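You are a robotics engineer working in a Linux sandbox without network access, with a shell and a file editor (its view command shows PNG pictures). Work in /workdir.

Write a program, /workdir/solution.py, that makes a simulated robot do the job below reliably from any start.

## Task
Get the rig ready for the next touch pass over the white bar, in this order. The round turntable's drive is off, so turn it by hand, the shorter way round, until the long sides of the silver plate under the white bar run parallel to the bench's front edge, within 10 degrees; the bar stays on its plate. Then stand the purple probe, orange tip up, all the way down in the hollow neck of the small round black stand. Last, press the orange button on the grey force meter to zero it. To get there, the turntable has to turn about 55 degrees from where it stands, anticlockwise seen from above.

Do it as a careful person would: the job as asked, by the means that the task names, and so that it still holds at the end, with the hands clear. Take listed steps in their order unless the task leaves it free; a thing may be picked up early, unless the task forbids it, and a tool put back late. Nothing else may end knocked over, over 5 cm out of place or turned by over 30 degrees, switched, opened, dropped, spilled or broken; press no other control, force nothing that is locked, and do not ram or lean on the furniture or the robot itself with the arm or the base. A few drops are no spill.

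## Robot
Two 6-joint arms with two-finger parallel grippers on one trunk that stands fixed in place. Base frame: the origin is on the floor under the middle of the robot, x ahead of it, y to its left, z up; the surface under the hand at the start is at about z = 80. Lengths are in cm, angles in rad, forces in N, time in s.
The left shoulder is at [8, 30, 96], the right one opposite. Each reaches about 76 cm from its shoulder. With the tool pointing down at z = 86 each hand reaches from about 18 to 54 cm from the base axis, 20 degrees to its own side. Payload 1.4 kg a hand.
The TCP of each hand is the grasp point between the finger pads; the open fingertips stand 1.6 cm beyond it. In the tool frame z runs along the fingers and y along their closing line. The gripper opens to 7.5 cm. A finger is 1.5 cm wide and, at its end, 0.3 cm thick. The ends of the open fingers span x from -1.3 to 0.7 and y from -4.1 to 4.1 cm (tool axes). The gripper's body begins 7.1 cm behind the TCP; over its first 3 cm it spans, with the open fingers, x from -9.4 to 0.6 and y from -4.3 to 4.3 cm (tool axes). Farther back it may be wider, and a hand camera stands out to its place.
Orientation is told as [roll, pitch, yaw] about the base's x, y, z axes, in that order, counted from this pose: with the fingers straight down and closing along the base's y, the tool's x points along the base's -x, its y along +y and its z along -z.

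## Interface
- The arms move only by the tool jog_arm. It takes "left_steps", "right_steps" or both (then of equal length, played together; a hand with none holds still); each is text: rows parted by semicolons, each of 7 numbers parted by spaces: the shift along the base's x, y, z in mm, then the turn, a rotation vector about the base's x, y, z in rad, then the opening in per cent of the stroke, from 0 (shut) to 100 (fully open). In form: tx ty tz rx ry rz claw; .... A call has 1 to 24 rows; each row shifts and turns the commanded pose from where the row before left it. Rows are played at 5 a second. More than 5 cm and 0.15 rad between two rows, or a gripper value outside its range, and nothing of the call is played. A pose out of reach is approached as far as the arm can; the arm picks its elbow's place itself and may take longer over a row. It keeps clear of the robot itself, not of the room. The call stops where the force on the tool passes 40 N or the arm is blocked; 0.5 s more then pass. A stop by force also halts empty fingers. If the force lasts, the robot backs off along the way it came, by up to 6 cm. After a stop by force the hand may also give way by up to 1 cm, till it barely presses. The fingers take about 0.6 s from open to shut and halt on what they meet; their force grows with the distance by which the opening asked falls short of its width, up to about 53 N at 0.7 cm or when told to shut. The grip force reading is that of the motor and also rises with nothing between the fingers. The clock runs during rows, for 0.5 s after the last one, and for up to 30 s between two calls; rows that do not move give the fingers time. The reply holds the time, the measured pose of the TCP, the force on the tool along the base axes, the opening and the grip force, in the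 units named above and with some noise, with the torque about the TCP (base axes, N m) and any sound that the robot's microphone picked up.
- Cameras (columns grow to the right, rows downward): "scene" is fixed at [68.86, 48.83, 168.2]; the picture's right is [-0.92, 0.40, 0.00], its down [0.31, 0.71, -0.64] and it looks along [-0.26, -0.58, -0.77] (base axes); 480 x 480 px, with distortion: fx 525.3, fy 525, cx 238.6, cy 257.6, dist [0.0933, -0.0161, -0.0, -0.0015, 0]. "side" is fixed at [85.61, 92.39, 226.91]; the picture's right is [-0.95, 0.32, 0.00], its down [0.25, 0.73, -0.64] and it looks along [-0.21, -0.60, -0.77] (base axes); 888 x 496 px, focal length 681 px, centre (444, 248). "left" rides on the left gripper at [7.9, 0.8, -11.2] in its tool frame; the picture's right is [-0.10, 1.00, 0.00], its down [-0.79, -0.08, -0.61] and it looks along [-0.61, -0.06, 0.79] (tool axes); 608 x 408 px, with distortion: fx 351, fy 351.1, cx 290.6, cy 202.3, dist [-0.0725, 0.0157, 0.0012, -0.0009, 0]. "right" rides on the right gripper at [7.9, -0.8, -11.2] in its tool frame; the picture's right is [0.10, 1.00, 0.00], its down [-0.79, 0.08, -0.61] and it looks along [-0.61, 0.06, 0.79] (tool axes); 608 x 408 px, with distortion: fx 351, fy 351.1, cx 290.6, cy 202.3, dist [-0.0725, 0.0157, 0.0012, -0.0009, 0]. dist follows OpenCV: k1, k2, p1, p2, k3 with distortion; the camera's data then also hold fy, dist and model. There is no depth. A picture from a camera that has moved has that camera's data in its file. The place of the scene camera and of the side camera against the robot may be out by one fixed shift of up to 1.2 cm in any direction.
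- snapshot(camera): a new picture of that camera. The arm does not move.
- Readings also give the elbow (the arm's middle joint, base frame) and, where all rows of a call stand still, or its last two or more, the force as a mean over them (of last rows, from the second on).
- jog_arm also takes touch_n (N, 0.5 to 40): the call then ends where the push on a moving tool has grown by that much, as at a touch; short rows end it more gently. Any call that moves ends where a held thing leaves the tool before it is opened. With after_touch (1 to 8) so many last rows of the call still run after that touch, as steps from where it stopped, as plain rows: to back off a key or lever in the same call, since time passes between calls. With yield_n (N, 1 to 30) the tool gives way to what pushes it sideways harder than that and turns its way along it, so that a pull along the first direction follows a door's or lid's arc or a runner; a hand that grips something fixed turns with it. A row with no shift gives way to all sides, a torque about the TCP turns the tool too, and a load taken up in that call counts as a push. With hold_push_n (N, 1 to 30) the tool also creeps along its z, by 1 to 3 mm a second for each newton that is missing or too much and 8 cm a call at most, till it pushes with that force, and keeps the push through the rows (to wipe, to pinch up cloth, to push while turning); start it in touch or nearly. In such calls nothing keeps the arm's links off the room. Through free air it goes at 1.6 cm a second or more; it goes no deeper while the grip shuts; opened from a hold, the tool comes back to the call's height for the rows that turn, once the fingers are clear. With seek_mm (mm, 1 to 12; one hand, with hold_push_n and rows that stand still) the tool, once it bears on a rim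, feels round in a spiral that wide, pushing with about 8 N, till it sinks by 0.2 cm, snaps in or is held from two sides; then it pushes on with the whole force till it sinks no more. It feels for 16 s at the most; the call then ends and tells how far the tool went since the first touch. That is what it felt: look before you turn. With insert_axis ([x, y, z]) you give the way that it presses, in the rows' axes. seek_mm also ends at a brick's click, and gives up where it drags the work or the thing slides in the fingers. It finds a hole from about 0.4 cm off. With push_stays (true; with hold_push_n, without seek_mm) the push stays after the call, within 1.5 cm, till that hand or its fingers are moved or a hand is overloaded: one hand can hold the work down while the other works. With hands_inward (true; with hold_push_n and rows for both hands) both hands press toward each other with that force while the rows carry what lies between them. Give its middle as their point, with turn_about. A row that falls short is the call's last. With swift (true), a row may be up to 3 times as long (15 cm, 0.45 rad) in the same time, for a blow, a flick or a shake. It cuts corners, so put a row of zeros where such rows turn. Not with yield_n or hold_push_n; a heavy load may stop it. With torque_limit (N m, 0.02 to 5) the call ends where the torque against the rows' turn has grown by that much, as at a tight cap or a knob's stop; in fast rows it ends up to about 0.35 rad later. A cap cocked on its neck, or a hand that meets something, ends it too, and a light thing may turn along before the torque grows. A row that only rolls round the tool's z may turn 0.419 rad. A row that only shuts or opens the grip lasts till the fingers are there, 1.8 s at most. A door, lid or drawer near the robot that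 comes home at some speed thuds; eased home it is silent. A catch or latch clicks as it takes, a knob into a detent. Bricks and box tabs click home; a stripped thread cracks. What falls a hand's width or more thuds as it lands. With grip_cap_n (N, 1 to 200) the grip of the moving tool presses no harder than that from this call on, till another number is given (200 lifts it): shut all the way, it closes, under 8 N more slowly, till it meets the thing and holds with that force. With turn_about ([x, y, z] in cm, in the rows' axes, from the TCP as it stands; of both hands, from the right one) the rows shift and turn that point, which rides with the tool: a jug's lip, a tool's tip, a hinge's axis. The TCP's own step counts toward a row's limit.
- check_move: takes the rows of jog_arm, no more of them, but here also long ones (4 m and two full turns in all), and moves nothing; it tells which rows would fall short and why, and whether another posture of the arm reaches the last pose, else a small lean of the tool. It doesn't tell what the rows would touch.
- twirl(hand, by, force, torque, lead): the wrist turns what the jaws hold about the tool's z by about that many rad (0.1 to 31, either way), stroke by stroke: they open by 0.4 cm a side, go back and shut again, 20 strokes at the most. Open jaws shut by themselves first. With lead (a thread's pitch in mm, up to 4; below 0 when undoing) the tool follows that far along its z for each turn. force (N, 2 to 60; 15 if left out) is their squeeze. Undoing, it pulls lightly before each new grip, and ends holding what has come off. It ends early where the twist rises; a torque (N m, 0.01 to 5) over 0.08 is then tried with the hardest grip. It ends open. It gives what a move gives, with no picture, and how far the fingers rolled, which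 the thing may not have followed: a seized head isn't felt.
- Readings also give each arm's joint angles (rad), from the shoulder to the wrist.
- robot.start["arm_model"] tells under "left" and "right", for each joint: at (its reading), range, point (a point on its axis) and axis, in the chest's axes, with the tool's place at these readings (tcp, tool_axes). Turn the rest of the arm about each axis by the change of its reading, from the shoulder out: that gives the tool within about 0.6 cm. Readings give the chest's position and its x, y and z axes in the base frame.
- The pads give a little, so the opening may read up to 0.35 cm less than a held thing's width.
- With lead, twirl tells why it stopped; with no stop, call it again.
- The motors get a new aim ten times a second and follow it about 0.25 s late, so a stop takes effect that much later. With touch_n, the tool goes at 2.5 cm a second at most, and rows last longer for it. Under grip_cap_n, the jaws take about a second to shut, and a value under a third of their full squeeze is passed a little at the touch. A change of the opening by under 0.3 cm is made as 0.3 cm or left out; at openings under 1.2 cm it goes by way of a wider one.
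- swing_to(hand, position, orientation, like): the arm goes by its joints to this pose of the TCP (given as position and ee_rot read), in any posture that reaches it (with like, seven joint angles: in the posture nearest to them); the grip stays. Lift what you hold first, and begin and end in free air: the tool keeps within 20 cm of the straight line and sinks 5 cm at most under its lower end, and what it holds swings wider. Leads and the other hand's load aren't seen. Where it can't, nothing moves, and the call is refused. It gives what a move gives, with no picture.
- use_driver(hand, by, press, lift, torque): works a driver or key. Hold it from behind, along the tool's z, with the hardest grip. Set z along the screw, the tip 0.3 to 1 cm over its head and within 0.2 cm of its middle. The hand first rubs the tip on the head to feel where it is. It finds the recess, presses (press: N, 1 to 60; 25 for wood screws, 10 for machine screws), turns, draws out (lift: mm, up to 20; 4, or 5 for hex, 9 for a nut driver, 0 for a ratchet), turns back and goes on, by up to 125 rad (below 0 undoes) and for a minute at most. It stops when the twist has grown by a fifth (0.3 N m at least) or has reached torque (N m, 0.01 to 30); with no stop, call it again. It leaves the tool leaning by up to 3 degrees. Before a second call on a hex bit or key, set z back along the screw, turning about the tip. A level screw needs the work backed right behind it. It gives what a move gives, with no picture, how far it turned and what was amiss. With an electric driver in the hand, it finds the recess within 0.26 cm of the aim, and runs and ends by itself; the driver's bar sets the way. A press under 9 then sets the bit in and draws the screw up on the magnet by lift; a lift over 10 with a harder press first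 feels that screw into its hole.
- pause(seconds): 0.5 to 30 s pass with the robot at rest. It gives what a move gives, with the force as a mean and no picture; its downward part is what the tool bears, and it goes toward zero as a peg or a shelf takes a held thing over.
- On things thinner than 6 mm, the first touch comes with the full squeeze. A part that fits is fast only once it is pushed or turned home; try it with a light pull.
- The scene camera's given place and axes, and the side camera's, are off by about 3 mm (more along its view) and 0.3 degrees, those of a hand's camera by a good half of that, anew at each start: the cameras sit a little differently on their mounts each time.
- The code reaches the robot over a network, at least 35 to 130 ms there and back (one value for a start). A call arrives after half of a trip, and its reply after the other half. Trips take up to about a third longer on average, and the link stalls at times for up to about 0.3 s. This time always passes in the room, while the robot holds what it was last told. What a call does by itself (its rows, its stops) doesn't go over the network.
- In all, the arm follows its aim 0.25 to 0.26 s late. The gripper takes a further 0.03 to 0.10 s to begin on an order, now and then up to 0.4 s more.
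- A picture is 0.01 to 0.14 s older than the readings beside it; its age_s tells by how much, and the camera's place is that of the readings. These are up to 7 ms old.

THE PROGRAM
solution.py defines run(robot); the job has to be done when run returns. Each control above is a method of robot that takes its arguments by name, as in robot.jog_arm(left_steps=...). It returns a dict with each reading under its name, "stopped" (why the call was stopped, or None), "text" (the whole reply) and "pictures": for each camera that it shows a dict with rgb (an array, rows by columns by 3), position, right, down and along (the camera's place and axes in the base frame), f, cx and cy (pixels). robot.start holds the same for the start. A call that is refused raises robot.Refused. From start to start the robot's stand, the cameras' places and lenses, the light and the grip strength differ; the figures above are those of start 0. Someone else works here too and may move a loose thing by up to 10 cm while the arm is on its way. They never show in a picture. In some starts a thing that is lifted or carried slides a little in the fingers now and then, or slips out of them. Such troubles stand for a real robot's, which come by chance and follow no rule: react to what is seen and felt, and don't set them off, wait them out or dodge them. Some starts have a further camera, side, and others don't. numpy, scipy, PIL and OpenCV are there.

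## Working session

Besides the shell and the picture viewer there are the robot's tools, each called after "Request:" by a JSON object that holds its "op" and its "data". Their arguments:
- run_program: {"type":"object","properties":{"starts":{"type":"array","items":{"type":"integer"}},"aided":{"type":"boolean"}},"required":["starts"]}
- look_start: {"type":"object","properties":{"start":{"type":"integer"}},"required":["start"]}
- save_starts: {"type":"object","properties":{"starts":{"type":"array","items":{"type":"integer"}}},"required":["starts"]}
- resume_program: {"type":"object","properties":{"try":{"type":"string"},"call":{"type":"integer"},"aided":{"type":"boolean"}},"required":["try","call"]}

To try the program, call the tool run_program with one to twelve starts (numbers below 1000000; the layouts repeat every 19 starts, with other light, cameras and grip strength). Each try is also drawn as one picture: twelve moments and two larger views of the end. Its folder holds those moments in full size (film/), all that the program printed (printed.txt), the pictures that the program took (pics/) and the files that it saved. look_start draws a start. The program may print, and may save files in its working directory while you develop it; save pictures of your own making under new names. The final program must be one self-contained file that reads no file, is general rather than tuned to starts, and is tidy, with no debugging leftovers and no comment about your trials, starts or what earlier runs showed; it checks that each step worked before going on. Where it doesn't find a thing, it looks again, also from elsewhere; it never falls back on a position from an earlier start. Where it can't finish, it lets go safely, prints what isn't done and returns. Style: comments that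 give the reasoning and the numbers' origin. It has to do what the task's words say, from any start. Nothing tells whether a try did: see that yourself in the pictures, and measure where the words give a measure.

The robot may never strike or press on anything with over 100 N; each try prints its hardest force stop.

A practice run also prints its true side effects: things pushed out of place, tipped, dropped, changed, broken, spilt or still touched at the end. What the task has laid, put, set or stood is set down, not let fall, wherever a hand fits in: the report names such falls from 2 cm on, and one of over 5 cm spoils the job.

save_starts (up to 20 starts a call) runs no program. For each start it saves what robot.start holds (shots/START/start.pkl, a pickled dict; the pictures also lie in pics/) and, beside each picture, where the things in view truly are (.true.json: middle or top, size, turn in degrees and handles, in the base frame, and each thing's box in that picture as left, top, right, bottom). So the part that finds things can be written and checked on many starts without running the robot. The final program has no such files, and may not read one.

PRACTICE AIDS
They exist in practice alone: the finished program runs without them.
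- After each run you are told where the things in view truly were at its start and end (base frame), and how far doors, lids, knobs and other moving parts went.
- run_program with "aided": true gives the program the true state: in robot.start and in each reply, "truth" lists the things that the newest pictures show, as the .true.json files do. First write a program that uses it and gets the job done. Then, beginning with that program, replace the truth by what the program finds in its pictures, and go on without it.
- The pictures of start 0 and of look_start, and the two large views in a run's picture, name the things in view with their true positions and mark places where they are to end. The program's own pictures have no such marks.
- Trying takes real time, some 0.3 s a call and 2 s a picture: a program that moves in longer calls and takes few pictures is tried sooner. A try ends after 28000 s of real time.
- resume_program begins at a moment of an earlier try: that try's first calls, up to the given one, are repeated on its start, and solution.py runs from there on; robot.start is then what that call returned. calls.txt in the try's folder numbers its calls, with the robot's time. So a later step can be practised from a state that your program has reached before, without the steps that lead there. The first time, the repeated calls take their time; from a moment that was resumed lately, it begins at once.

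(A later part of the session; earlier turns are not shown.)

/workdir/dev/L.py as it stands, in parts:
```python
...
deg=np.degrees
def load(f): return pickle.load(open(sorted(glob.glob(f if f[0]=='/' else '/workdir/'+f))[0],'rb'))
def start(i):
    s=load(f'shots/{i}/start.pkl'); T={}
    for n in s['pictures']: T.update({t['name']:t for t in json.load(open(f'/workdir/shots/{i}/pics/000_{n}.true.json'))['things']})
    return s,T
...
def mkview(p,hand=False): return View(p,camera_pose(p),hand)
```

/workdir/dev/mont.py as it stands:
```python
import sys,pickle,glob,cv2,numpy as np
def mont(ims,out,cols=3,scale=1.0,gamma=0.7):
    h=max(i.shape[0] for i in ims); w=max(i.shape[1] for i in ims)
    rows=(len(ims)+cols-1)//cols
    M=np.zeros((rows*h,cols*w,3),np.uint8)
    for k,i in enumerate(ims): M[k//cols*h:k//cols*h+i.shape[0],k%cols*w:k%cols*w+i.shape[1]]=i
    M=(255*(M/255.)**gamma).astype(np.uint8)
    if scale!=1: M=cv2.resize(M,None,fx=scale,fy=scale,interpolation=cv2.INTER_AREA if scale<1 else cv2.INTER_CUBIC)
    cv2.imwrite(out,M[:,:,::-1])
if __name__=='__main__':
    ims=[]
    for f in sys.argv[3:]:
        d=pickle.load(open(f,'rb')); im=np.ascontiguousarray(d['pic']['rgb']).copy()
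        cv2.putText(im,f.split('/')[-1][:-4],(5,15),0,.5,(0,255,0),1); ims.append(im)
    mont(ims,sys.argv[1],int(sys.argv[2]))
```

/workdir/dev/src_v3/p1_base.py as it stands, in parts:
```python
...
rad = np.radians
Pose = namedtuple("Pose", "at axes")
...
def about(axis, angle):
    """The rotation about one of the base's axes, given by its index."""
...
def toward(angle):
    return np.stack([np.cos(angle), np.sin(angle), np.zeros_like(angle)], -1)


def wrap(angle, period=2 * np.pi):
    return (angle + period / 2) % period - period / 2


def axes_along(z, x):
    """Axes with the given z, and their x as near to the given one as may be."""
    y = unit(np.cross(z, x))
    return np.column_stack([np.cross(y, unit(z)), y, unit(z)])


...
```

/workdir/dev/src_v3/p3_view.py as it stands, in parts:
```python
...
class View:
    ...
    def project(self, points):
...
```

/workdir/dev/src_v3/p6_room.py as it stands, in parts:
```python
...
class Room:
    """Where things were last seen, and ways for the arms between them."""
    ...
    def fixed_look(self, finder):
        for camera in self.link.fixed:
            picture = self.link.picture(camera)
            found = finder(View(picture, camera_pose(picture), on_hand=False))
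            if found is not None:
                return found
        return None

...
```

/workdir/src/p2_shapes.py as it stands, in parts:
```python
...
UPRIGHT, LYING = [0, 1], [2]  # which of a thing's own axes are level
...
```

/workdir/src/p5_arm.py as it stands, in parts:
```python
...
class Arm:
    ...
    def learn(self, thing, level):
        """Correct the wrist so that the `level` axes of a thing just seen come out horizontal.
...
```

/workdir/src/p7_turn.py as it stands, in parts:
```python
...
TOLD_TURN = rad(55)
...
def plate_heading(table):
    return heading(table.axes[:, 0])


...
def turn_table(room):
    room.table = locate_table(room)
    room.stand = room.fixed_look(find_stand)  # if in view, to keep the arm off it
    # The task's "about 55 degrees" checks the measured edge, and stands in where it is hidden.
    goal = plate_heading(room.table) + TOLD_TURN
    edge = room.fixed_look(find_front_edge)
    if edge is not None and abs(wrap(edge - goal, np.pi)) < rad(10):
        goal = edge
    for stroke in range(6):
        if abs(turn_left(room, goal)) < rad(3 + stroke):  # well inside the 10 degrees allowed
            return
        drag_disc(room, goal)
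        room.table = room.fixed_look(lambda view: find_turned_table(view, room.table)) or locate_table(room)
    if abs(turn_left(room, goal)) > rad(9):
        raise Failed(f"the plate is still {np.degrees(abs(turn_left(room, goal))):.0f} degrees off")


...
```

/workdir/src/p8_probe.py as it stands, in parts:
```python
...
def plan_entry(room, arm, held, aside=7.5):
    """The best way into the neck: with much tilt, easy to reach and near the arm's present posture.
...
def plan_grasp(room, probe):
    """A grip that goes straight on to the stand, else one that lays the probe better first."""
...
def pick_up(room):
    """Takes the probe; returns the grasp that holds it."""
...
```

Request:
{"op": "run_program", "data": {"starts": [18,19,20,21,22,23,24,25], "aided": true}}

```text
start 18: the program ran to its end; ended at 161 s after 121 calls; force stops 0; side effects: none; picture: runs/031_start18/film.png
truly, at the start (base frame, cm): turntable middle [75.2, 4.7, 90.9], turned to 35.0 degrees (shut 0.0, open 90.0); touch probe middle [38.6, 15.0, 80.8], turned -90.0 degrees; probe stand well top [45.0, -5.0, 80.8], turned -90.0 degrees; tare button middle [62.5, -26.3, 85.2], slid to -0.0 (shut 0.0, open 0.4); rubber tip middle [32.1, 15.0, 80.8], turned -90.0 degrees; log button middle [58.7, -28.5, 85.2], slid to -0.0 (shut 0.0, open 0.4); plus jog button middle [59.2, 32.3, 85.6], slid to -0.0 (shut 0.0, open 0.4); minus jog button middle [59.2, 36.3, 85.6], slid to -0.0 (shut 0.0, open 0.4); unit dial middle [61.3, -35.3, 85.7], turned to -40.0 degrees (shut -40.0, open 40.0); sweep button middle [59.2, 40.7, 85.6], slid to -0.0 (shut 0.0, open 0.4); clear button middle [62.5, -30.7, 85.2], slid to -0.0 (shut 0.0, open 0.4); meter switch middle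 [61.3, -21.7, 85.7], turned to 60.0 degrees (shut 0.0, open 60.0); home button middle [59.2, 44.7, 85.6], slid to -0.0 (shut 0.0, open 0.4); stop knob middle [64.3, 29.9, 87.9], slid to 0.0 (shut 0.0, open 0.8); 20 g test weight middle [59.0, -46.3, 81.9], turned -90.0 degrees; probe stand middle [45.0, -5.0, 82.7], turned -90.0 degrees
truly, at the end (base frame, cm): turntable middle [75.4, 5.0, 90.9], turned to 92.9 degrees (shut 0.0, open 90.0); touch probe middle [45.4, -6.0, 87.2], turned -148.0 degrees; probe stand well top [45.4, -5.9, 80.8], turned -90.0 degrees; tare button middle [62.5, -26.3, 85.2], slid to -0.0 (shut 0.0, open 0.4); home button middle [59.2, 44.7, 85.6], slid to -0.0 (shut 0.0, open 0.4); sweep button middle [59.2, 40.7, 85.6], slid to -0.0 (shut 0.0, open 0.4); go button middle [59.2, 48.7, 85.6], slid to -0.0 (shut 0.0, open 0.4); minus jog button middle [59.2, 36.3, 85.6], slid to -0.0 (shut 0.0, open 0.4); 20 g test weight middle [59.0, -46.3, 81.9], turned -90.0 degrees; plus jog button middle [59.2, 32.3, 85.6], slid to -0.0 (shut 0.0, open 0.4); 50 g test weight middle [59.0, -49.1, 82.2], turned -90.0 degrees; unit dial middle [61.3, -35.3, 85.7], turned to -40.0 degrees (shut -40.0, open 40.0); 100 g test weight middle [59.0, -52.5, 82.6], turned -90.0 degrees; log button middle [58.7, -28.5, 85.2], slid to -0.0 (shut 0.0, open 0.4); weight block middle [59.0, -51.9, 80.8], turned -90.0 degrees; 200 g test weight middle [59.0, -56.5, 83.1], turned -90.0 degrees
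truly, parts that move: turntable turns from 0 (shut) to 90 (open) degrees: 35 at the start, 31.2 to 92.9 on the way, 92.9 at the end; tare button slides from 0 (shut) to 4 (open) mm: -0 at the start, -0 to 4 on the way, -0 at the end; log button slides from 0 (shut) to 4 (open) mm: -0 at the start, -0 to -0 on the way, -0 at the end; plus jog button slides from 0 (shut) to 4 (open) mm: -0 at the start, -0 to -0 on the way, -0 at the end; minus jog button slides from 0 (shut) to 4 (open) mm: -0 at the start, -0 to -0 on the way, -0 at the end; unit dial turns from -40 (shut) to 40 (open) degrees: -40 at the start, -40 to -40 on the way, -40 at the end; sweep button slides from 0 (shut) to 4 (open) mm: -0 at the start, -0 to -0 on the way, -0 at the end; clear button slides from 0 (shut) to 4 (open) mm: -0 at the start, -0 to -0 on the way, -0 at the end
Done: plate parallel to the front edge, probe in its stand, meter zeroed.

start 19: the program ran to its end; ended at 181 s after 128 calls; force stops 0; side effects: none; picture: runs/031_start19/film.png
truly, at the start (base frame, cm): turntable middle [80.2, -0.3, 90.9], turned to 35.0 degrees (shut 0.0, open 90.0); touch probe middle [43.6, 10.0, 80.8], turned -90.0 degrees; probe stand well top [50.0, -10.0, 80.8], turned -90.0 degrees; tare button middle [67.5, -31.3, 85.2], slid to -0.0 (shut 0.0, open 0.4); rubber tip middle [37.1, 10.0, 80.8], turned -90.0 degrees; probe stand middle [50.0, -10.0, 82.7], turned -90.0 degrees; minus jog button middle [64.2, 31.3, 85.6], slid to -0.0 (shut 0.0, open 0.4); log button middle [63.7, -33.5, 85.2], slid to -0.0 (shut 0.0, open 0.4); plus jog button middle [64.2, 27.3, 85.6], slid to -0.0 (shut 0.0, open 0.4); sweep button middle [64.2, 35.7, 85.6], slid to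 -0.0 (shut 0.0, open 0.4); home button middle [64.2, 39.7, 85.6], slid to -0.0 (shut 0.0, open 0.4); meter switch middle [66.3, -26.7, 85.7], turned to 60.0 degrees (shut 0.0, open 60.0); go button middle [64.2, 43.7, 85.6], slid to -0.0 (shut 0.0, open 0.4); clear button middle [67.5, -35.7, 85.2], slid to -0.0 (shut 0.0, open 0.4); unit dial middle [66.3, -40.3, 85.7], turned to -40.0 degrees (shut -40.0, open 40.0); stop knob middle [69.3, 24.9, 87.9], slid to 0.0 (shut 0.0, open 0.8)
truly, at the end (base frame, cm): turntable middle [80.4, 0.1, 90.9], turned to 100.0 degrees (shut 0.0, open 90.0); touch probe middle [49.5, -10.8, 87.2], turned -168.0 degrees; probe stand well top [49.5, -10.9, 80.8], turned -91.0 degrees; tare button middle [67.5, -31.3, 85.2], slid to -0.0 (shut 0.0, open 0.4); go button middle [64.2, 43.7, 85.6], slid to -0.0 (shut 0.0, open 0.4); home button middle [64.2, 39.7, 85.6], slid to -0.0 (shut 0.0, open 0.4); sweep button middle [64.2, 35.7, 85.6], slid to -0.0 (shut 0.0, open 0.4); log button middle [63.7, -33.5, 85.2], slid to -0.0 (shut 0.0, open 0.4); unit dial middle [66.3, -40.3, 85.7], turned to -40.0 degrees (shut -40.0, open 40.0); minus jog button middle [64.2, 31.3, 85.6], slid to -0.0 (shut 0.0, open 0.4); 20 g test weight middle [64.0, -51.3, 81.9], turned -90.0 degrees; rubber tip middle [49.5, -10.8, 93.7], turned -168.0 degrees; 50 g test weight middle [64.0, -54.1, 82.2], turned -90.0 degrees; plus jog button middle [64.2, 27.3, 85.6], slid to -0.0 (shut 0.0, open 0.4); clear button middle [67.5, -35.7, 85.2], slid to -0.0 (shut 0.0, open 0.4); 100 g test weight middle [64.0, -57.5, 82.6], turned -90.0 degrees
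truly, parts that move: turntable turns from 0 (shut) to 90 (open) degrees: 35 at the start, 32.6 to 100 on the way, 100 at the end; tare button slides from 0 (shut) to 4 (open) mm: -0 at the start, -0 to 4 on the way, -0 at the end; minus jog button slides from 0 (shut) to 4 (open) mm: -0 at the start, -0 to -0 on the way, -0 at the end; log button slides from 0 (shut) to 4 (open) mm: -0 at the start, -0 to -0 on the way, -0 at the end; plus jog button slides from 0 (shut) to 4 (open) mm: -0 at the start, -0 to -0 on the way, -0 at the end; sweep button slides from 0 (shut) to 4 (open) mm: -0 at the start, -0 to -0 on the way, -0 at the end; home button slides from 0 (shut) to 4 (open) mm: -0 at the start, -0 to -0 on the way, -0 at the end; meter switch turns from 0 (shut) to 60 (open) degrees: 60 at the start, 60 to 60 on the way, 60 at the end
Done: plate parallel to the front edge, probe in its stand, meter zeroed.

start 20: the program ran to its end; ended at 149 s after 109 calls; force stops 0; side effects: none; picture: runs/031_start20/film.png
truly, at the start (base frame, cm): turntable middle [75.2, 9.7, 90.9], turned to 35.0 degrees (shut 0.0, open 90.0); touch probe middle [38.6, 20.0, 80.8], turned -90.0 degrees; probe stand well top [45.0, 0.0, 80.8], turned -90.0 degrees; tare button middle [62.5, -21.3, 85.2], slid to -0.0 (shut 0.0, open 0.4); rubber tip middle [32.1, 20.0, 80.8], turned -90.0 degrees; log button middle [58.7, -23.5, 85.2], slid to -0.0 (shut 0.0, open 0.4); plus jog button middle [59.2, 37.3, 85.6], slid to -0.0 (shut 0.0, open 0.4); unit dial middle [61.3, -30.3, 85.7], turned to -40.0 degrees (shut -40.0, open 40.0); minus jog button middle [59.2, 41.3, 85.6], slid to -0.0 (shut 0.0, open 0.4); 20 g test weight middle [59.0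, -41.3, 81.9], turned -90.0 degrees; clear button middle [62.5, -25.7, 85.2], slid to -0.0 (shut 0.0, open 0.4); 50 g test weight middle [59.0, -44.1, 82.2], turned -90.0 degrees; stop knob middle [64.3, 34.9, 87.9], slid to 0.0 (shut 0.0, open 0.8); sweep button middle [59.2, 45.7, 85.6], slid to -0.0 (shut 0.0, open 0.4); meter switch middle [61.3, -16.7, 85.7], turned to 60.0 degrees (shut 0.0, open 60.0); weight block middle [59.0, -46.9, 80.8], turned -90.0 degrees
truly, at the end (base frame, cm): turntable middle [75.4, 10.1, 90.9], turned to 99.8 degrees (shut 0.0, open 90.0); touch probe middle [44.5, -0.1, 87.2], turned 132.0 degrees; probe stand well top [44.4, -0.1, 80.8], turned -89.0 degrees; tare button middle [62.5, -21.3, 85.2], slid to -0.0 (shut 0.0, open 0.4); minus jog button middle [59.2, 41.3, 85.6], slid to -0.0 (shut 0.0, open 0.4); sweep button middle [59.2, 45.7, 85.6], slid to -0.0 (shut 0.0, open 0.4); plus jog button middle [59.2, 37.3, 85.6], slid to -0.0 (shut 0.0, open 0.4); home button middle [59.2, 49.7, 85.6], slid to -0.0 (shut 0.0, open 0.4); 50 g test weight middle [59.0, -44.1, 82.2], turned -90.0 degrees; 20 g test weight middle [59.0, -41.3, 81.9], turned -90.0 degrees; 100 g test weight middle [59.0, -47.5, 82.6], turned -90.0 degrees; 200 g test weight middle [59.0, -51.5, 83.1], turned -90.0 degrees; go button middle [59.2, 53.7, 85.6], slid to -0.0 (shut 0.0, open 0.4); weight block middle [59.0, -46.9, 80.8], turned -90.0 degrees; unit dial middle [61.3, -30.3, 85.7], turned to -40.0 degrees (shut -40.0, open 40.0); speed dial middle [63.9, 47.3, 86.1], turned to 40.0 degrees (shut -40.0, open 40.0)
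truly, parts that move: turntable turns from 0 (shut) to 90 (open) degrees: 35 at the start, 31.6 to 99.8 on the way, 99.8 at the end; tare button slides from 0 (shut) to 4 (open) mm: -0 at the start, -0 to 4 on the way, -0 at the end; log button slides from 0 (shut) to 4 (open) mm: -0 at the start, -0 to -0 on the way, -0 at the end; plus jog button slides from 0 (shut) to 4 (open) mm: -0 at the start, -0 to -0 on the way, -0 at the end; unit dial turns from -40 (shut) to 40 (open) degrees: -40 at the start, -40 to -40 on the way, -40 at the end; minus jog button slides from 0 (shut) to 4 (open) mm: -0 at the start, -0 to -0 on the way, -0 at the end; clear button slides from 0 (shut) to 4 (open) mm: -0 at the start, -0 to -0 on the way, -0 at the end; stop knob slides from 0 (shut) to 8 (open) mm: 0 at the start, 0 to 0 on the way, 0 at the end
Done: plate parallel to the front edge, probe in its stand, meter zeroed.

start 21: the program ran to its end; ended at 149 s after 109 calls; force stops 0; side effects: none; picture: runs/031_start21/film.png
truly, at the start (base frame, cm): turntable middle [80.2, 4.7, 90.9], turned to 35.0 degrees (shut 0.0, open 90.0); touch probe middle [43.6, 15.0, 80.8], turned -90.0 degrees; probe stand well top [50.0, -5.0, 80.8], turned -90.0 degrees; tare button middle [67.5, -26.3, 85.2], slid to -0.0 (shut 0.0, open 0.4); rubber tip middle [37.1, 15.0, 80.8], turned -90.0 degrees; log button middle [63.7, -28.5, 85.2], slid to -0.0 (shut 0.0, open 0.4); plus jog button middle [64.2, 32.3, 85.6], slid to -0.0 (shut 0.0, open 0.4); minus jog button middle [64.2, 36.3, 85.6], slid to -0.0 (shut 0.0, open 0.4); sweep button middle [64.2, 40.7, 85.6], slid to -0.0 (shut 0.0, open 0.4); unit dial middle [66.3, -35.3, 85.7], turned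 to -40.0 degrees (shut -40.0, open 40.0); probe stand middle [50.0, -5.0, 82.7], turned -90.0 degrees; meter switch middle [66.3, -21.7, 85.7], turned to 60.0 degrees (shut 0.0, open 60.0); clear button middle [67.5, -30.7, 85.2], slid to -0.0 (shut 0.0, open 0.4); home button middle [64.2, 44.7, 85.6], slid to -0.0 (shut 0.0, open 0.4); stop knob middle [69.3, 29.9, 87.9], slid to 0.0 (shut 0.0, open 0.8); 20 g test weight middle [64.0, -46.3, 81.9], turned -90.0 degrees
truly, at the end (base frame, cm): turntable middle [80.4, 5.0, 90.9], turned to 89.2 degrees (shut 0.0, open 90.0); touch probe middle [49.8, -5.1, 87.2], turned -178.0 degrees; probe stand well top [49.8, -5.2, 80.8], turned -90.0 degrees; tare button middle [67.5, -26.3, 85.2], slid to -0.0 (shut 0.0, open 0.4); sweep button middle [64.2, 40.7, 85.6], slid to -0.0 (shut 0.0, open 0.4); home button middle [64.2, 44.7, 85.6], slid to -0.0 (shut 0.0, open 0.4); minus jog button middle [64.2, 36.3, 85.6], slid to -0.0 (shut 0.0, open 0.4); go button middle [64.2, 48.7, 85.6], slid to -0.0 (shut 0.0, open 0.4); plus jog button middle [64.2, 32.3, 85.6], slid to -0.0 (shut 0.0, open 0.4); 20 g test weight middle [64.0, -46.3, 81.9], turned -90.0 degrees; 50 g test weight middle [64.0, -49.1, 82.2], turned -90.0 degrees; 100 g test weight middle [64.0, -52.5, 82.6], turned -90.0 degrees; unit dial middle [66.3, -35.3, 85.7], turned to -40.0 degrees (shut -40.0, open 40.0); log button middle [63.7, -28.5, 85.2], slid to -0.0 (shut 0.0, open 0.4); weight block middle [64.0, -51.9, 80.8], turned -90.0 degrees; speed dial middle [68.9, 42.3, 86.1], turned to 40.0 degrees (shut -40.0, open 40.0)
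truly, parts that move: turntable turns from 0 (shut) to 90 (open) degrees: 35 at the start, 33.3 to 89.3 on the way, 89.2 at the end; tare button slides from 0 (shut) to 4 (open) mm: -0 at the start, -0 to 4 on the way, -0 at the end; log button slides from 0 (shut) to 4 (open) mm: -0 at the start, -0 to -0 on the way, -0 at the end; plus jog button slides from 0 (shut) to 4 (open) mm: -0 at the start, -0 to -0 on the way, -0 at the end; minus jog button slides from 0 (shut) to 4 (open) mm: -0 at the start, -0 to -0 on the way, -0 at the end; sweep button slides from 0 (shut) to 4 (open) mm: -0 at the start, -0 to -0 on the way, -0 at the end; unit dial turns from -40 (shut) to 40 (open) degrees: -40 at the start, -40 to -40 on the way, -40 at the end; meter switch turns from 0 (shut) to 60 (open) degrees: 60 at the start, 60 to 60 on the way, 60 at the end
Done: plate parallel to the front edge, probe in its stand, meter zeroed.

start 22: the program ran to its end; ended at 165 s after 126 calls; force stops 0; side effects: none; picture: runs/031_start22/film.png
truly, at the start (base frame, cm): turntable middle [75.2, 4.7, 90.9], turned to 35.0 degrees (shut 0.0, open 90.0); touch probe middle [38.6, 15.0, 80.8], turned -90.0 degrees; probe stand well top [45.0, -5.0, 80.8], turned -90.0 degrees; tare button middle [62.5, -26.3, 85.2], slid to -0.0 (shut 0.0, open 0.4); rubber tip middle [32.1, 15.0, 80.8], turned -90.0 degrees; log button middle [58.7, -28.5, 85.2], slid to -0.0 (shut 0.0, open 0.4); plus jog button middle [59.2, 32.3, 85.6], slid to -0.0 (shut 0.0, open 0.4); minus jog button middle [59.2, 36.3, 85.6], slid to -0.0 (shut 0.0, open 0.4); unit dial middle [61.3, -35.3, 85.7], turned to -40.0 degrees (shut -40.0, open 40.0); sweep button middle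 [59.2, 40.7, 85.6], slid to -0.0 (shut 0.0, open 0.4); clear button middle [62.5, -30.7, 85.2], slid to -0.0 (shut 0.0, open 0.4); meter switch middle [61.3, -21.7, 85.7], turned to 60.0 degrees (shut 0.0, open 60.0); stop knob middle [64.3, 29.9, 87.9], slid to 0.0 (shut 0.0, open 0.8); home button middle [59.2, 44.7, 85.6], slid to -0.0 (shut 0.0, open 0.4); 20 g test weight middle [59.0, -46.3, 81.9], turned -90.0 degrees; probe stand middle [45.0, -5.0, 82.7], turned -90.0 degrees
truly, at the end (base frame, cm): turntable middle [75.4, 5.0, 90.9], turned to 91.4 degrees (shut 0.0, open 90.0); touch probe middle [45.6, -5.6, 87.2], turned -162.0 degrees; probe stand well top [45.5, -5.4, 80.8], turned -90.0 degrees; tare button middle [62.5, -26.3, 85.2], slid to -0.0 (shut 0.0, open 0.4); home button middle [59.2, 44.7, 85.6], slid to -0.0 (shut 0.0, open 0.4); sweep button middle [59.2, 40.7, 85.6], slid to -0.0 (shut 0.0, open 0.4); minus jog button middle [59.2, 36.3, 85.6], slid to -0.0 (shut 0.0, open 0.4); 20 g test weight middle [59.0, -46.3, 81.9], turned -90.0 degrees; 50 g test weight middle [59.0, -49.1, 82.2], turned -90.0 degrees; plus jog button middle [59.2, 32.3, 85.6], slid to -0.0 (shut 0.0, open 0.4); 100 g test weight middle [59.0, -52.5, 82.6], turned -90.0 degrees; unit dial middle [61.3, -35.3, 85.7], turned to -40.0 degrees (shut -40.0, open 40.0); log button middle [58.7, -28.5, 85.2], slid to -0.0 (shut 0.0, open 0.4); weight block middle [59.0, -51.9, 80.8], turned -90.0 degrees; 200 g test weight middle [59.0, -56.5, 83.1], turned -90.0 degrees; speed dial middle [63.9, 42.3, 86.1], turned to 40.0 degrees (shut -40.0, open 40.0)
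truly, parts that move: turntable turns from 0 (shut) to 90 (open) degrees: 35 at the start, 31.6 to 91.4 on the way, 91.4 at the end; tare button slides from 0 (shut) to 4 (open) mm: -0 at the start, -0 to 4 on the way, -0 at the end; log button slides from 0 (shut) to 4 (open) mm: -0 at the start, -0 to -0 on the way, -0 at the end; plus jog button slides from 0 (shut) to 4 (open) mm: -0 at the start, -0 to -0 on the way, -0 at the end; minus jog button slides from 0 (shut) to 4 (open) mm: -0 at the start, -0 to -0 on the way, -0 at the end; unit dial turns from -40 (shut) to 40 (open) degrees: -40 at the start, -40 to -40 on the way, -40 at the end; sweep button slides from 0 (shut) to 4 (open) mm: -0 at the start, -0 to -0 on the way, -0 at the end; clear button slides from 0 (shut) to 4 (open) mm: -0 at the start, -0 to -0 on the way, -0 at the end
Done: plate parallel to the front edge, probe in its stand, meter zeroed.

start 23: the program ran to its end; ended at 160 s after 109 calls; force stops 0; side effects: none; picture: runs/031_start23/film.png
truly, at the start (base frame, cm): turntable middle [80.2, -0.3, 90.9], turned to 35.0 degrees (shut 0.0, open 90.0); touch probe middle [43.6, 10.0, 80.8], turned -90.0 degrees; probe stand well top [50.0, -10.0, 80.8], turned -90.0 degrees; tare button middle [67.5, -31.3, 85.2], slid to -0.0 (shut 0.0, open 0.4); rubber tip middle [37.1, 10.0, 80.8], turned -90.0 degrees; probe stand middle [50.0, -10.0, 82.7], turned -90.0 degrees; minus jog button middle [64.2, 31.3, 85.6], slid to -0.0 (shut 0.0, open 0.4); log button middle [63.7, -33.5, 85.2], slid to -0.0 (shut 0.0, open 0.4); plus jog button middle [64.2, 27.3, 85.6], slid to -0.0 (shut 0.0, open 0.4); sweep button middle [64.2, 35.7, 85.6], slid to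 -0.0 (shut 0.0, open 0.4); home button middle [64.2, 39.7, 85.6], slid to -0.0 (shut 0.0, open 0.4); meter switch middle [66.3, -26.7, 85.7], turned to 60.0 degrees (shut 0.0, open 60.0); go button middle [64.2, 43.7, 85.6], slid to -0.0 (shut 0.0, open 0.4); clear button middle [67.5, -35.7, 85.2], slid to -0.0 (shut 0.0, open 0.4); unit dial middle [66.3, -40.3, 85.7], turned to -40.0 degrees (shut -40.0, open 40.0); stop knob middle [69.3, 24.9, 87.9], slid to 0.0 (shut 0.0, open 0.8)
truly, at the end (base frame, cm): turntable middle [80.4, 0.0, 90.9], turned to 92.0 degrees (shut 0.0, open 90.0); touch probe middle [50.5, -11.3, 87.2], turned -173.0 degrees; probe stand well top [50.4, -11.3, 80.8], turned -87.0 degrees; tare button middle [67.5, -31.3, 85.2], slid to -0.0 (shut 0.0, open 0.4); go button middle [64.2, 43.7, 85.6], slid to -0.0 (shut 0.0, open 0.4); home button middle [64.2, 39.7, 85.6], slid to -0.0 (shut 0.0, open 0.4); log button middle [63.7, -33.5, 85.2], slid to -0.0 (shut 0.0, open 0.4); sweep button middle [64.2, 35.7, 85.6], slid to -0.0 (shut 0.0, open 0.4); unit dial middle [66.3, -40.3, 85.7], turned to -40.0 degrees (shut -40.0, open 40.0); 20 g test weight middle [64.0, -51.3, 81.9], turned -90.0 degrees; minus jog button middle [64.2, 31.3, 85.6], slid to -0.0 (shut 0.0, open 0.4); 50 g test weight middle [64.0, -54.1, 82.2], turned -90.0 degrees; rubber tip middle [50.5, -11.3, 93.7], turned -173.0 degrees; clear button middle [67.5, -35.7, 85.2], slid to -0.0 (shut 0.0, open 0.4); 100 g test weight middle [64.0, -57.5, 82.6], turned -90.0 degrees; plus jog button middle [64.2, 27.3, 85.6], slid to -0.0 (shut 0.0, open 0.4)
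truly, parts that move: turntable turns from 0 (shut) to 90 (open) degrees: 35 at the start, 34.3 to 92.1 on the way, 92 at the end; tare button slides from 0 (shut) to 4 (open) mm: -0 at the start, -0 to 4 on the way, -0 at the end; minus jog button slides from 0 (shut) to 4 (open) mm: -0 at the start, -0 to -0 on the way, -0 at the end; log button slides from 0 (shut) to 4 (open) mm: -0 at the start, -0 to -0 on the way, -0 at the end; plus jog button slides from 0 (shut) to 4 (open) mm: -0 at the start, -0 to -0 on the way, -0 at the end; sweep button slides from 0 (shut) to 4 (open) mm: -0 at the start, -0 to -0 on the way, -0 at the end; home button slides from 0 (shut) to 4 (open) mm: -0 at the start, -0 to -0 on the way, -0 at the end; meter switch turns from 0 (shut) to 60 (open) degrees: 60 at the start, 60 to 60 on the way, 60 at the end
Done: plate parallel to the front edge, probe in its stand, meter zeroed.

start 24: the program ran to its end; ended at 142 s after 99 calls; force stops 0; side effects: none; picture: runs/031_start24/film.png
truly, at the start (base frame, cm): turntable middle [75.2, 9.7, 90.9], turned to 35.0 degrees (shut 0.0, open 90.0); touch probe middle [38.6, 20.0, 80.8], turned -90.0 degrees; probe stand well top [45.0, 0.0, 80.8], turned -90.0 degrees; tare button middle [62.5, -21.3, 85.2], slid to -0.0 (shut 0.0, open 0.4); rubber tip middle [32.1, 20.0, 80.8], turned -90.0 degrees; log button middle [58.7, -23.5, 85.2], slid to -0.0 (shut 0.0, open 0.4); plus jog button middle [59.2, 37.3, 85.6], slid to -0.0 (shut 0.0, open 0.4); unit dial middle [61.3, -30.3, 85.7], turned to -40.0 degrees (shut -40.0, open 40.0); minus jog button middle [59.2, 41.3, 85.6], slid to -0.0 (shut 0.0, open 0.4); 20 g test weight middle [59.0,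 -41.3, 81.9], turned -90.0 degrees; clear button middle [62.5, -25.7, 85.2], slid to -0.0 (shut 0.0, open 0.4); 50 g test weight middle [59.0, -44.1, 82.2], turned -90.0 degrees; stop knob middle [64.3, 34.9, 87.9], slid to 0.0 (shut 0.0, open 0.8); sweep button middle [59.2, 45.7, 85.6], slid to -0.0 (shut 0.0, open 0.4); meter switch middle [61.3, -16.7, 85.7], turned to 60.0 degrees (shut 0.0, open 60.0); weight block middle [59.0, -46.9, 80.8], turned -90.0 degrees
truly, at the end (base frame, cm): turntable middle [75.4, 10.0, 90.9], turned to 89.7 degrees (shut 0.0, open 90.0); touch probe middle [44.9, -0.1, 87.2], turned -11.0 degrees; probe stand well top [45.0, 0.0, 80.8], turned -90.0 degrees; tare button middle [62.5, -21.3, 85.2], slid to -0.0 (shut 0.0, open 0.4); minus jog button middle [59.2, 41.3, 85.6], slid to -0.0 (shut 0.0, open 0.4); sweep button middle [59.2, 45.7, 85.6], slid to -0.0 (shut 0.0, open 0.4); plus jog button middle [59.2, 37.3, 85.6], slid to -0.0 (shut 0.0, open 0.4); home button middle [59.2, 49.7, 85.6], slid to -0.0 (shut 0.0, open 0.4); go button middle [59.2, 53.7, 85.6], slid to -0.0 (shut 0.0, open 0.4); 50 g test weight middle [59.0, -44.1, 82.2], turned -90.0 degrees; 100 g test weight middle [59.0, -47.5, 82.6], turned -90.0 degrees; 20 g test weight middle [59.0, -41.3, 81.9], turned -90.0 degrees; 200 g test weight middle [59.0, -51.5, 83.1], turned -90.0 degrees; weight block middle [59.0, -46.9, 80.8], turned -90.0 degrees; speed dial middle [63.9, 47.3, 86.1], turned to 40.0 degrees (shut -40.0, open 40.0); stop knob middle [64.3, 34.9, 87.9], slid to 0.0 (shut 0.0, open 0.8)
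truly, parts that move: turntable turns from 0 (shut) to 90 (open) degrees: 35 at the start, 33.6 to 89.7 on the way, 89.7 at the end; tare button slides from 0 (shut) to 4 (open) mm: -0 at the start, -0 to 4 on the way, -0 at the end; log button slides from 0 (shut) to 4 (open) mm: -0 at the start, -0 to -0 on the way, -0 at the end; plus jog button slides from 0 (shut) to 4 (open) mm: -0 at the start, -0 to -0 on the way, -0 at the end; unit dial turns from -40 (shut) to 40 (open) degrees: -40 at the start, -40 to -40 on the way, -40 at the end; minus jog button slides from 0 (shut) to 4 (open) mm: -0 at the start, -0 to -0 on the way, -0 at the end; clear button slides from 0 (shut) to 4 (open) mm: -0 at the start, -0 to -0 on the way, -0 at the end; stop knob slides from 0 (shut) to 8 (open) mm: 0 at the start, 0 to 0 on the way, 0 at the end
Done: plate parallel to the front edge, probe in its stand, meter zeroed.

start 25: the program ran to its end; ended at 150 s after 100 calls; force stops 0; side effects: none; picture: runs/031_start25/film.png
truly, at the start (base frame, cm): turntable middle [80.2, 4.7, 90.9], turned to 35.0 degrees (shut 0.0, open 90.0); touch probe middle [43.6, 15.0, 80.8], turned -90.0 degrees; probe stand well top [50.0, -5.0, 80.8], turned -90.0 degrees; tare button middle [67.5, -26.3, 85.2], slid to -0.0 (shut 0.0, open 0.4); rubber tip middle [37.1, 15.0, 80.8], turned -90.0 degrees; log button middle [63.7, -28.5, 85.2], slid to -0.0 (shut 0.0, open 0.4); plus jog button middle [64.2, 32.3, 85.6], slid to -0.0 (shut 0.0, open 0.4); minus jog button middle [64.2, 36.3, 85.6], slid to -0.0 (shut 0.0, open 0.4); sweep button middle [64.2, 40.7, 85.6], slid to -0.0 (shut 0.0, open 0.4); unit dial middle [66.3, -35.3, 85.7], turned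 to -40.0 degrees (shut -40.0, open 40.0); clear button middle [67.5, -30.7, 85.2], slid to -0.0 (shut 0.0, open 0.4); meter switch middle [66.3, -21.7, 85.7], turned to 60.0 degrees (shut 0.0, open 60.0); probe stand middle [50.0, -5.0, 82.7], turned -90.0 degrees; home button middle [64.2, 44.7, 85.6], slid to -0.0 (shut 0.0, open 0.4); stop knob middle [69.3, 29.9, 87.9], slid to 0.0 (shut 0.0, open 0.8); 20 g test weight middle [64.0, -46.3, 81.9], turned -90.0 degrees
truly, at the end (base frame, cm): turntable middle [80.4, 5.0, 90.9], turned to 89.8 degrees (shut 0.0, open 90.0); touch probe middle [49.7, -5.8, 87.2], turned 178.0 degrees; probe stand well top [49.6, -5.9, 80.8], turned -90.0 degrees; tare button middle [67.5, -26.3, 85.2], slid to -0.0 (shut 0.0, open 0.4); home button middle [64.2, 44.7, 85.6], slid to -0.0 (shut 0.0, open 0.4); sweep button middle [64.2, 40.7, 85.6], slid to -0.0 (shut 0.0, open 0.4); go button middle [64.2, 48.7, 85.6], slid to -0.0 (shut 0.0, open 0.4); minus jog button middle [64.2, 36.3, 85.6], slid to -0.0 (shut 0.0, open 0.4); 20 g test weight middle [64.0, -46.3, 81.9], turned -90.0 degrees; 50 g test weight middle [64.0, -49.1, 82.2], turned -90.0 degrees; plus jog button middle [64.2, 32.3, 85.6], slid to -0.0 (shut 0.0, open 0.4); 100 g test weight middle [64.0, -52.5, 82.6], turned -90.0 degrees; unit dial middle [66.3, -35.3, 85.7], turned to -40.0 degrees (shut -40.0, open 40.0); log button middle [63.7, -28.5, 85.2], slid to -0.0 (shut 0.0, open 0.4); weight block middle [64.0, -51.9, 80.8], turned -90.0 degrees; 200 g test weight middle [64.0, -56.5, 83.1], turned -90.0 degrees
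truly, parts that move: turntable turns from 0 (shut) to 90 (open) degrees: 35 at the start, 31.9 to 89.8 on the way, 89.8 at the end; tare button slides from 0 (shut) to 4 (open) mm: -0 at the start, -0 to 4 on the way, -0 at the end; log button slides from 0 (shut) to 4 (open) mm: -0 at the start, -0 to -0 on the way, -0 at the end; plus jog button slides from 0 (shut) to 4 (open) mm: -0 at the start, -0 to -0 on the way, -0 at the end; minus jog button slides from 0 (shut) to 4 (open) mm: -0 at the start, -0 to -0 on the way, -0 at the end; sweep button slides from 0 (shut) to 4 (open) mm: -0 at the start, -0 to -0 on the way, -0 at the end; unit dial turns from -40 (shut) to 40 (open) degrees: -40 at the start, -40 to -40 on the way, -40 at the end; clear button slides from 0 (shut) to 4 (open) mm: -0 at the start, -0 to -0 on the way, -0 at the end
Done: plate parallel to the front edge, probe in its stand, meter zeroed.
```

```bash
cd /workdir; for s in 19 20; do echo == $s; sed -n '1,/find_lying/p' runs/031_start$s/log.txt | grep -E "find_(table|turned|front)|drag_disc " | cut -c1-150 | head -24; done; grep -h find_front runs/03*/log.txt runs/02[458]*/log.txt | awk '{printf "%.1f ", $3*57.3}'
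```

```text
== 19
    find_table 000_scene: [81.16  0.01 91.31] z[-0.  0.  1.] x35.2 [72/74 49/74] 8.5s
    find_front_edge 000_scene: 1.7366026057343578 [] 0.4s
    find_table_near 003_left: [80.2  -0.3  93.44] z[-0.05  0.05  1.  ] x36.2 [57/76 24/60] 0.7s
    find_table_near 003_left: [80.38  0.49 90.85] z[-0.  0.  1.] x36.1 [57/76 24/60] 0.5s
 16 t34 l turn_table.drag_disc n11 d[-3.28 -2.59  0.  ] -> [72.95  6.41 91.72] w0.0 ang 51.9
    find_turned_table 017_scene: [81.06  0.13 91.45] z[-0.  0.  1.] x51.6 [66/74 32/77] 0.5s
 18 t38 l turn_table.drag_disc n11 d[-1.87 -3.75 -0.  ] -> [71.06  3.03 91.76] w0.0 ang 74.1
    find_turned_table 019_scene: [81.16 -0.   91.35] z[-0.  0.  1.] x74.1 [64/76 29/76] 0.4s
 20 t40 l turn_table.drag_disc n9  d[-0.1  -3.55 -0.01] -> [70.54 -0.62 91.81] w0.0 ang 93.8
    find_turned_table 021_scene: [81.13  0.09 91.39] z[-0.  0.  1.] x93.8 [66/76 36/76] 0.4s
 22 t42 l turn_table.drag_disc n2  d[ 0.19 -0.78 -0.  ] -> [70.69 -1.42 91.79] w0.0 ang 98.9
    find_turned_table 023_scene: [81.1   0.13 91.43] z[-0. -0.  1.] x98.8 [67/76 36/75] 0.4s
 28 t48 l turn_table.drag_disc n5  d[-3.72  1.48  5.  ] -> [67.59 -0.49 99.49] w0.0 ang 100.0
    find_turned_table 029_scene: [81.02  0.21 91.53] z[-0. -0.  1.] x99.8 [71/76 40/75] 0.3s
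== 20
    find_table 000_scene: [75.1   9.98 91.53] z[-0.  0.  1.] x34.7 [68/74 49/74] 8.6s
    find_front_edge 000_scene: 1.6755160819145563 [] 0.4s
    find_table_near 003_left: [75.05  9.71 91.03] z[0.   0.03 1.  ] x36.1 [57/73 23/56] 2.2s
 17 t35 l turn_table.drag_disc n11 d[-2.77 -3.09 -0.01] -> [67.31 14.61 92.04] w0.0 ang 53.2
    find_turned_table 018_scene: [74.93 10.13 91.77] z[-0. -0.  1.] x53.4 [61/74 26/77] 0.3s
 19 t38 l turn_table.drag_disc n11 d[-1.22 -3.97 -0.01] -> [65.73 10.74 92.04] w0.0 ang 78.9
    find_turned_table 020_scene: [74.96 10.09 91.75] z[0. 0. 1.] x78.6 [62/74 31/77] 0.4s
 21 t40 l turn_table.drag_disc n6  d[ 0.27 -2.4  -0.01] -> [65.71  8.32 92.09] w0.0 ang 92.7
    find_turned_table 022_scene: [75.01 10.08 91.69] z[-0.  0.  1.] x92.3 [62/75 30/74] 0.3s
 23 t42 l turn_table.drag_disc n1  d[ 0.14 -0.5  -0.  ] -> [65.82  7.8  92.06] w0.0 ang 96.1
    find_turned_table 024_scene: [75.07 10.03 91.57] z[-0. -0.  1.] x95.6 [65/76 28/75] 0.4s
 29 t48 l turn_table.drag_disc n5  d[-3.85  1.1   5.  ] -> [62.77  8.23 99.89] w0.0 ang 99.8
    find_turned_table 030_scene: [75.09 10.02 91.55] z[-0. -0.  1.] x99.4 [69/76 32/75] 0.4s
91.0 99.5 96.0 89.0 91.0 90.5 89.5 89.5 90.0 89.5 91.0 89.5 90.0 90.0 90.5 90.5 90.0 90.0 90.5 90.0 90.0 90.0 90.5 89.0 
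```

```bash
cd /workdir/dev; cat > u19.py <<'EOF'
from L import *
ims=[]
for r in ('031_start19','031_start20','031_start21'):
    s=load('runs/%s/s000_scene.pkl'%r); v=mkview(s['pic']); print(r,v.eye)
    im=np.clip(v.rgb,0,255).astype(np.uint8).copy()
    for x in (20,25,30,35):
        for p in v.project(np.array([[x,y,80.] for y in range(-55,56,5)])): cv2.circle(im,tuple(np.round(p).astype(int)),1,(255,0,0),-1)
    ims.append(im)
mont(ims,'/workdir/v/a.png',3,gamma=.8)
EOF
python u19.py; sed -n '/ 23 t42/,/find_turned_table 030/p' ../runs/031_start20/log.txt | cut -c1-130
```

```text
031_start19 [  3.61 107.67 209.53]
031_start20 [ 13.65  69.02 187.73]
031_start21 [ 67.59  58.23 156.08]
 23 t42 l turn_table.drag_disc n1  d[ 0.14 -0.5  -0.  ] -> [65.82  7.8  92.06] w0.0 ang 96.1
    find_turned_table 024_scene: [75.07 10.03 91.57] z[-0. -0.  1.] x95.6 [65/76 28/75] 0.4s
 25 t43 l rise.relax           n3  d[ 1.86 -0.14  2.61] -> [66.37  7.24 92.27] w0.0 st [45.0, 0.0]
 26 t44 l drag_disc.rise       n2  d[0.   0.   1.79] -> [66.19  7.36 92.66] w0.0 ang 99.8
 27 t45 l drag_disc.rise       n2  d[0.  0.  1.4] -> [66.13  7.36 93.21] w0.0 ang 99.8
 28 t46 l drag_disc.rise       n1  d[0.   0.   0.85] -> [66.22  7.33 94.1 ] w0.0 ang 99.8
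 29 t48 l turn_table.drag_disc n5  d[-3.85  1.1   5.  ] -> [62.77  8.23 99.89] w0.0 ang 99.8
    find_turned_table 030_scene: [75.09 10.02 91.55] z[-0. -0.  1.] x99.4 [69/76 32/75] 0.4s
```

View /workdir/v/a.png

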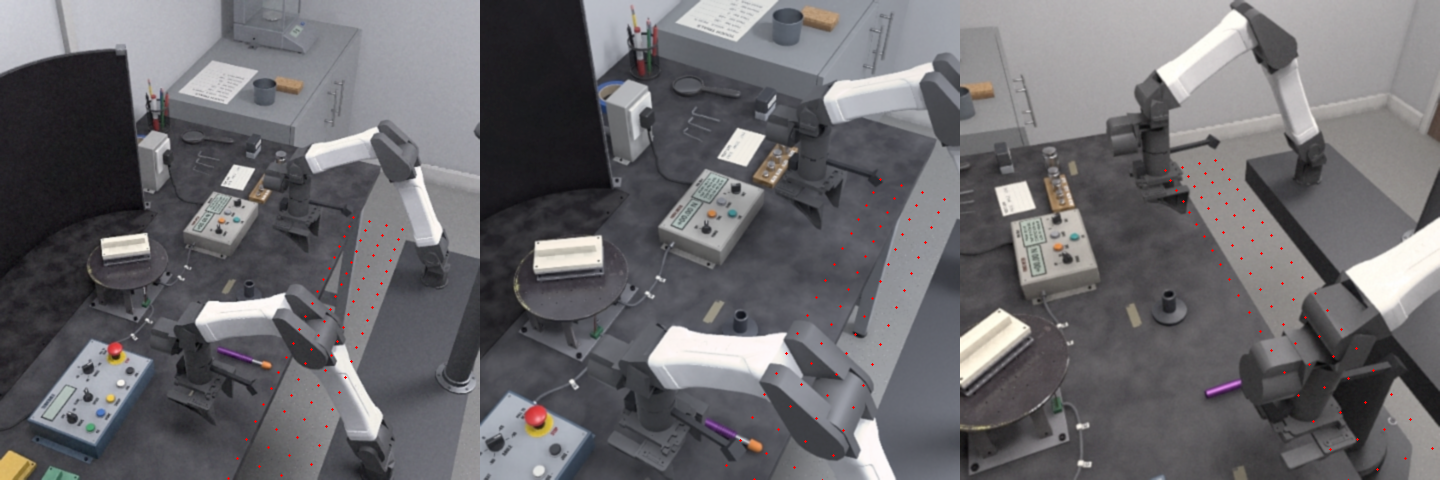

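```bash
cd /workdir; python - <<'EOF'
def sub(p,a,b):
    s=open(p).read(); assert s.count(a)==1,(p,a,s.count(a)); open(p,'w').write(s.replace(a,b))
def between(p,a,b,new):
    s=open(p).read(); i=s.index(a); j=s.index(b,i); open(p,'w').write(s[:i]+new+s[j:])
between('src/p7_turn.py','''    # The task's "about 55''','    for stroke','''    # "About 55 degrees" is good to 3. A line farther off than that is a leg of the bench, not its edge.
    goal = plate_heading(room.table) + TOLD_TURN
    edge = room.fixed_look(find_front_edge)
    if edge is not None and abs(wrap(edge - goal, np.pi)) < rad(3):
        goal = edge
''')
EOF
cat > dev/u20.py <<'EOF'
import re,sys,glob,numpy as np
for d in sorted(sum([glob.glob('/workdir/runs/%s*'%r) for r in sys.argv[1].split(',')],[]),key=lambda d:(d.split('_')[0],int(d.split('start')[-1]))):
    L=open(d+'/log.txt').read().split('\n'); t='\n'.join(L)
    b=[m for l in L if 'pick_up' in l for m in re.findall(r'butt \[(.*?)\] tilt 90 dir (-?\d+)',l)]
    seen=[];
    for p,a in b:
        p=np.array(p.split(),float)[:2]
        if not seen or np.abs(seen[-1][0]-p).max()>1.5: seen.append((p,a))
    st=[]
    for m in re.findall(r' st \[(.*?)\]',t):
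        p=np.array(m.split(','),float)
        if not st or np.abs(st[-1]-p).max()>2: st.append(p)
    held=re.findall(r'find_held_probe \S+ \[(.*?)\] z\[(.*?)\]',t)
    H=np.array([np.array((a+' '+z).split(),float) for a,z in held]) if held else np.zeros((1,6))
    ent=len(re.findall('find_mouth',t)); arms=''.join(re.findall(r' (\w) pick_up.grip +n4 .* w1\.[3-5]',t))
    print(d.split('/')[-1],'side' if glob.glob(d+'/s*_side.pkl') else '-','probe',' '.join('%s/%s'%(p.round(0),a) for p,a in seen),'stand',*[p.round(0) for p in st],'picks',arms,'slips',t.count('left the tool'),'stops',t.count('STOP')-t.count('left the tool'),'entries',ent,'None',re.findall(r'find_(\w+) \S+ None',t),'slide %.1f'%np.ptp(H[:,[0,2]],axis=0).max(), 'drags',len(re.findall('drag_disc.grip',t)),'press',len(re.findall('zero_meter.grip',t)))
EOF
python dev/u20.py 024,025,028,031 | cut -c1-200
```

```text
024_start2 - probe [50. 15.]/180 stand [50. -5.] picks r slips 0 stops 0 entries 0 None [] slide 0.0 drags 1 press 1
024_start5 - probe [45. 20.]/180 stand [45.  0.] picks l slips 0 stops 0 entries 0 None [] slide 0.1 drags 1 press 1
024_start7 side probe [45. 15.]/180 stand [45. -5.] picks r slips 0 stops 0 entries 0 None ['stand'] slide 0.1 drags 1 press 1
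024_start8 - probe [50. 10.]/180 stand [ 50. -10.] picks r slips 0 stops 0 entries 0 None [] slide 0.2 drags 1 press 1
025_start6 - probe [50. 15.]/180 stand [50. -5.] picks r slips 0 stops 0 entries 0 None [] slide 0.1 drags 1 press 1
025_start10 - probe [50. 15.]/180 stand [50. -5.] picks l slips 0 stops 0 entries 0 None ['stand', 'stand', 'stand', 'stand', 'stand'] slide 0.0 drags 1 press 0
025_start11 - probe [45. 15.]/180 stand [45. -5.] picks r slips 0 stops 0 entries 0 None [] slide 0.3 drags 1 press 1
025_start12 - probe [50. 15.]/180 stand [50. -5.] picks rrr slips 2 stops 0 entries 0 None ['held_probe', 'stand'] slide 0.1 drags 1 press 1
025_start13 side probe [45. 15.]/180 stand [45. -5.] picks r slips 0 stops 0 entries 0 None ['turned_table', 'button'] slide 0.1 drags 1 press 1
025_start14 - probe [45. 15.]/180 stand [45. -5.] [40. -3.] picks l slips 0 stops 0 entries 0 None ['neck', 'stand'] slide 0.1 drags 1 press 1
025_start15 - probe [45. 15.]/180 stand [45. -5.] picks r slips 0 stops 0 entries 0 None ['neck'] slide 0.4 drags 1 press 1
025_start16 side probe [45. 15.]/180 stand [45. -5.] picks l slips 0 stops 0 entries 0 None ['stand', 'stand', 'stand', 'stand', 'stand', 'stand'] slide 0.0 drags 1 press 0
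028_start10 - probe [50. 15.]/180 stand [50. -5.] picks l slips 0 stops 0 entries 1 None [] slide 0.1 drags 1 press 1
028_start14 - probe [45. 15.]/180 stand [45. -5.] picks r slips 0 stops 0 entries 1 None [] slide 0.2 drags 1 press 1
028_start16 side probe [45. 15.]/180 stand [45. -5.] picks l slips 0 stops 0 entries 2 None ['stand', 'mouth'] slide 0.2 drags 1 press 1
028_start17 side probe [45. 15.]/180 stand [45. -5.] picks ll slips 1 stops 0 entries 2 None ['stand'] slide 0.3 drags 1 press 1
031_start18 - probe [45. 15.]/180 stand [45. -5.] picks rr slips 1 stops 0 entries 1 None [] slide 0.7 drags 1 press 1
031_start19 side probe [50. 10.]/180 stand [ 50. -10.] picks rr slips 1 stops 0 entries 1 None ['stand', 'stand', 'stand', 'lying_probe'] slide 0.6 drags 1 press 1
031_start20 side probe [45. 20.]/180 stand [45.  0.] picks l slips 0 stops 0 entries 1 None ['stand'] slide 0.6 drags 1 press 1
031_start21 - probe [50. 15.]/180 stand [50. -5.] picks r slips 0 stops 0 entries 1 None [] slide 0.3 drags 1 press 1
031_start22 - probe [45. 15.]/180 stand [45. -5.] picks rr slips 1 stops 0 entries 1 None [] slide 0.5 drags 1 press 1
031_start23 side probe [50. 10.]/180 stand [ 50. -10.] picks r slips 0 stops 0 entries 1 None ['stand'] slide 0.8 drags 1 press 1
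031_start24 side probe [45. 20.]/180 stand [45.  0.] picks l slips 0 stops 0 entries 1 None ['stand'] slide 0.1 drags 1 press 1
031_start25 - probe [50. 15.]/180 stand [50. -5.] picks r slips 0 stops 0 entries 0 None [] slide 0.1 drags 1 press 1
```

```bash
cd /workdir/dev; cat > u21.py <<'EOF'
from L import *
from multiprocessing import Pool
S=start(0)[0]
class R: start=S
def case(k):
    rng=np.random.default_rng(k); o=np.array([[0,0],[0,5],[-5,5],[-5,10]][k%4]+[0],float)
    room=Room(R)
    for arm in room.arms:
        arm.offsets[3:]=rad(rng.normal(0,2.5,3)); arm.learn(Pose(np.zeros(3),np.eye(3)),UPRIGHT)
    room.table=Pose(np.array([80,0,91.])+o,about(2,rad(90)))
    st=np.array([50,-10,80.])+o; mid=np.array([43,10,80.8])+o; a=np.pi
    mv=rng.uniform(4,10)*toward(rng.uniform(0,2*np.pi))
    kind='stand' if k//4%2 else 'probe'
    if kind=='stand': st=st+mv
    else: mid=mid+mv; a+=rng.uniform(-np.pi,np.pi) if k//8%2 else rng.uniform(-.5,.5)
    room.stand=Pose(st,np.eye(3)); al=toward(a); probe=Pose(mid-7*al,axes_along(al,Z)); t=time.time()
    try:
        g=plan_grasp(room,probe); t=time.time()-t
        if g.lay: 
            g2=plan_grasp(room,g.lay); r='relay %s>%s%s'%(g.arm.name[0],g2.arm.name[0],' AGAIN' if g2.lay else ''); g=g2
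        else: r='direct '+g.arm.name[0]
        e=plan_entry(room,g.arm,g.held); r+=' tilt %.0f'%deg(e.tilt) if e else ' NOENTRY'
    except Failed as f: r='FAIL '+str(f); t=time.time()-t
    return kind,r,st[:2].round(0),mid[:2].round(0),round(deg(wrap(a))),t
if __name__=='__main__':
    with Pool(8) as p: res=p.map(case,range(320))
    from collections import Counter
    for k,n in sorted(Counter((r[0],r[1]) for r in res).items()): print(k,n)
    for r in res:
        if 'FAIL' in r[1] or 'AGAIN' in r[1] or 'NOENTRY' in r[1]: print(*r[:5])
    print('time',max(r[5] for r in res))
EOF
nproc; time python u21.py | cut -c1-120 | head -60
```

```text
2
('probe', 'direct l tilt 0') 11
('probe', 'direct l tilt 14') 12
('probe', 'direct l tilt 22') 8
('probe', 'direct l tilt 30') 38
('probe', 'direct r tilt 22') 3
('probe', 'direct r tilt 30') 51
('probe', 'relay l>l tilt 14') 2
('probe', 'relay l>l tilt 22') 1
('probe', 'relay l>l tilt 30') 9
('probe', 'relay l>r tilt 22') 4
('probe', 'relay l>r tilt 30') 20
('probe', 'relay r>l tilt 0') 1
('stand', 'FAIL the stand is out of reach') 1
('stand', 'direct l tilt 0') 14
('stand', 'direct l tilt 14') 6
('stand', 'direct l tilt 22') 14
('stand', 'direct l tilt 30') 52
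('stand', 'direct r tilt 0') 7
('stand', 'direct r tilt 14') 14
('stand', 'direct r tilt 22') 9
('stand', 'direct r tilt 30') 39
('stand', 'relay l>r tilt 0') 2
('stand', 'relay l>r tilt 14') 1
('stand', 'relay l>r tilt 30') 1
stand FAIL the stand is out of reach [60. -4.] [43. 15.] -180
time 2.770362377166748
real	0m48.438s
user	1m34.888s
sys	0m0.224s
```

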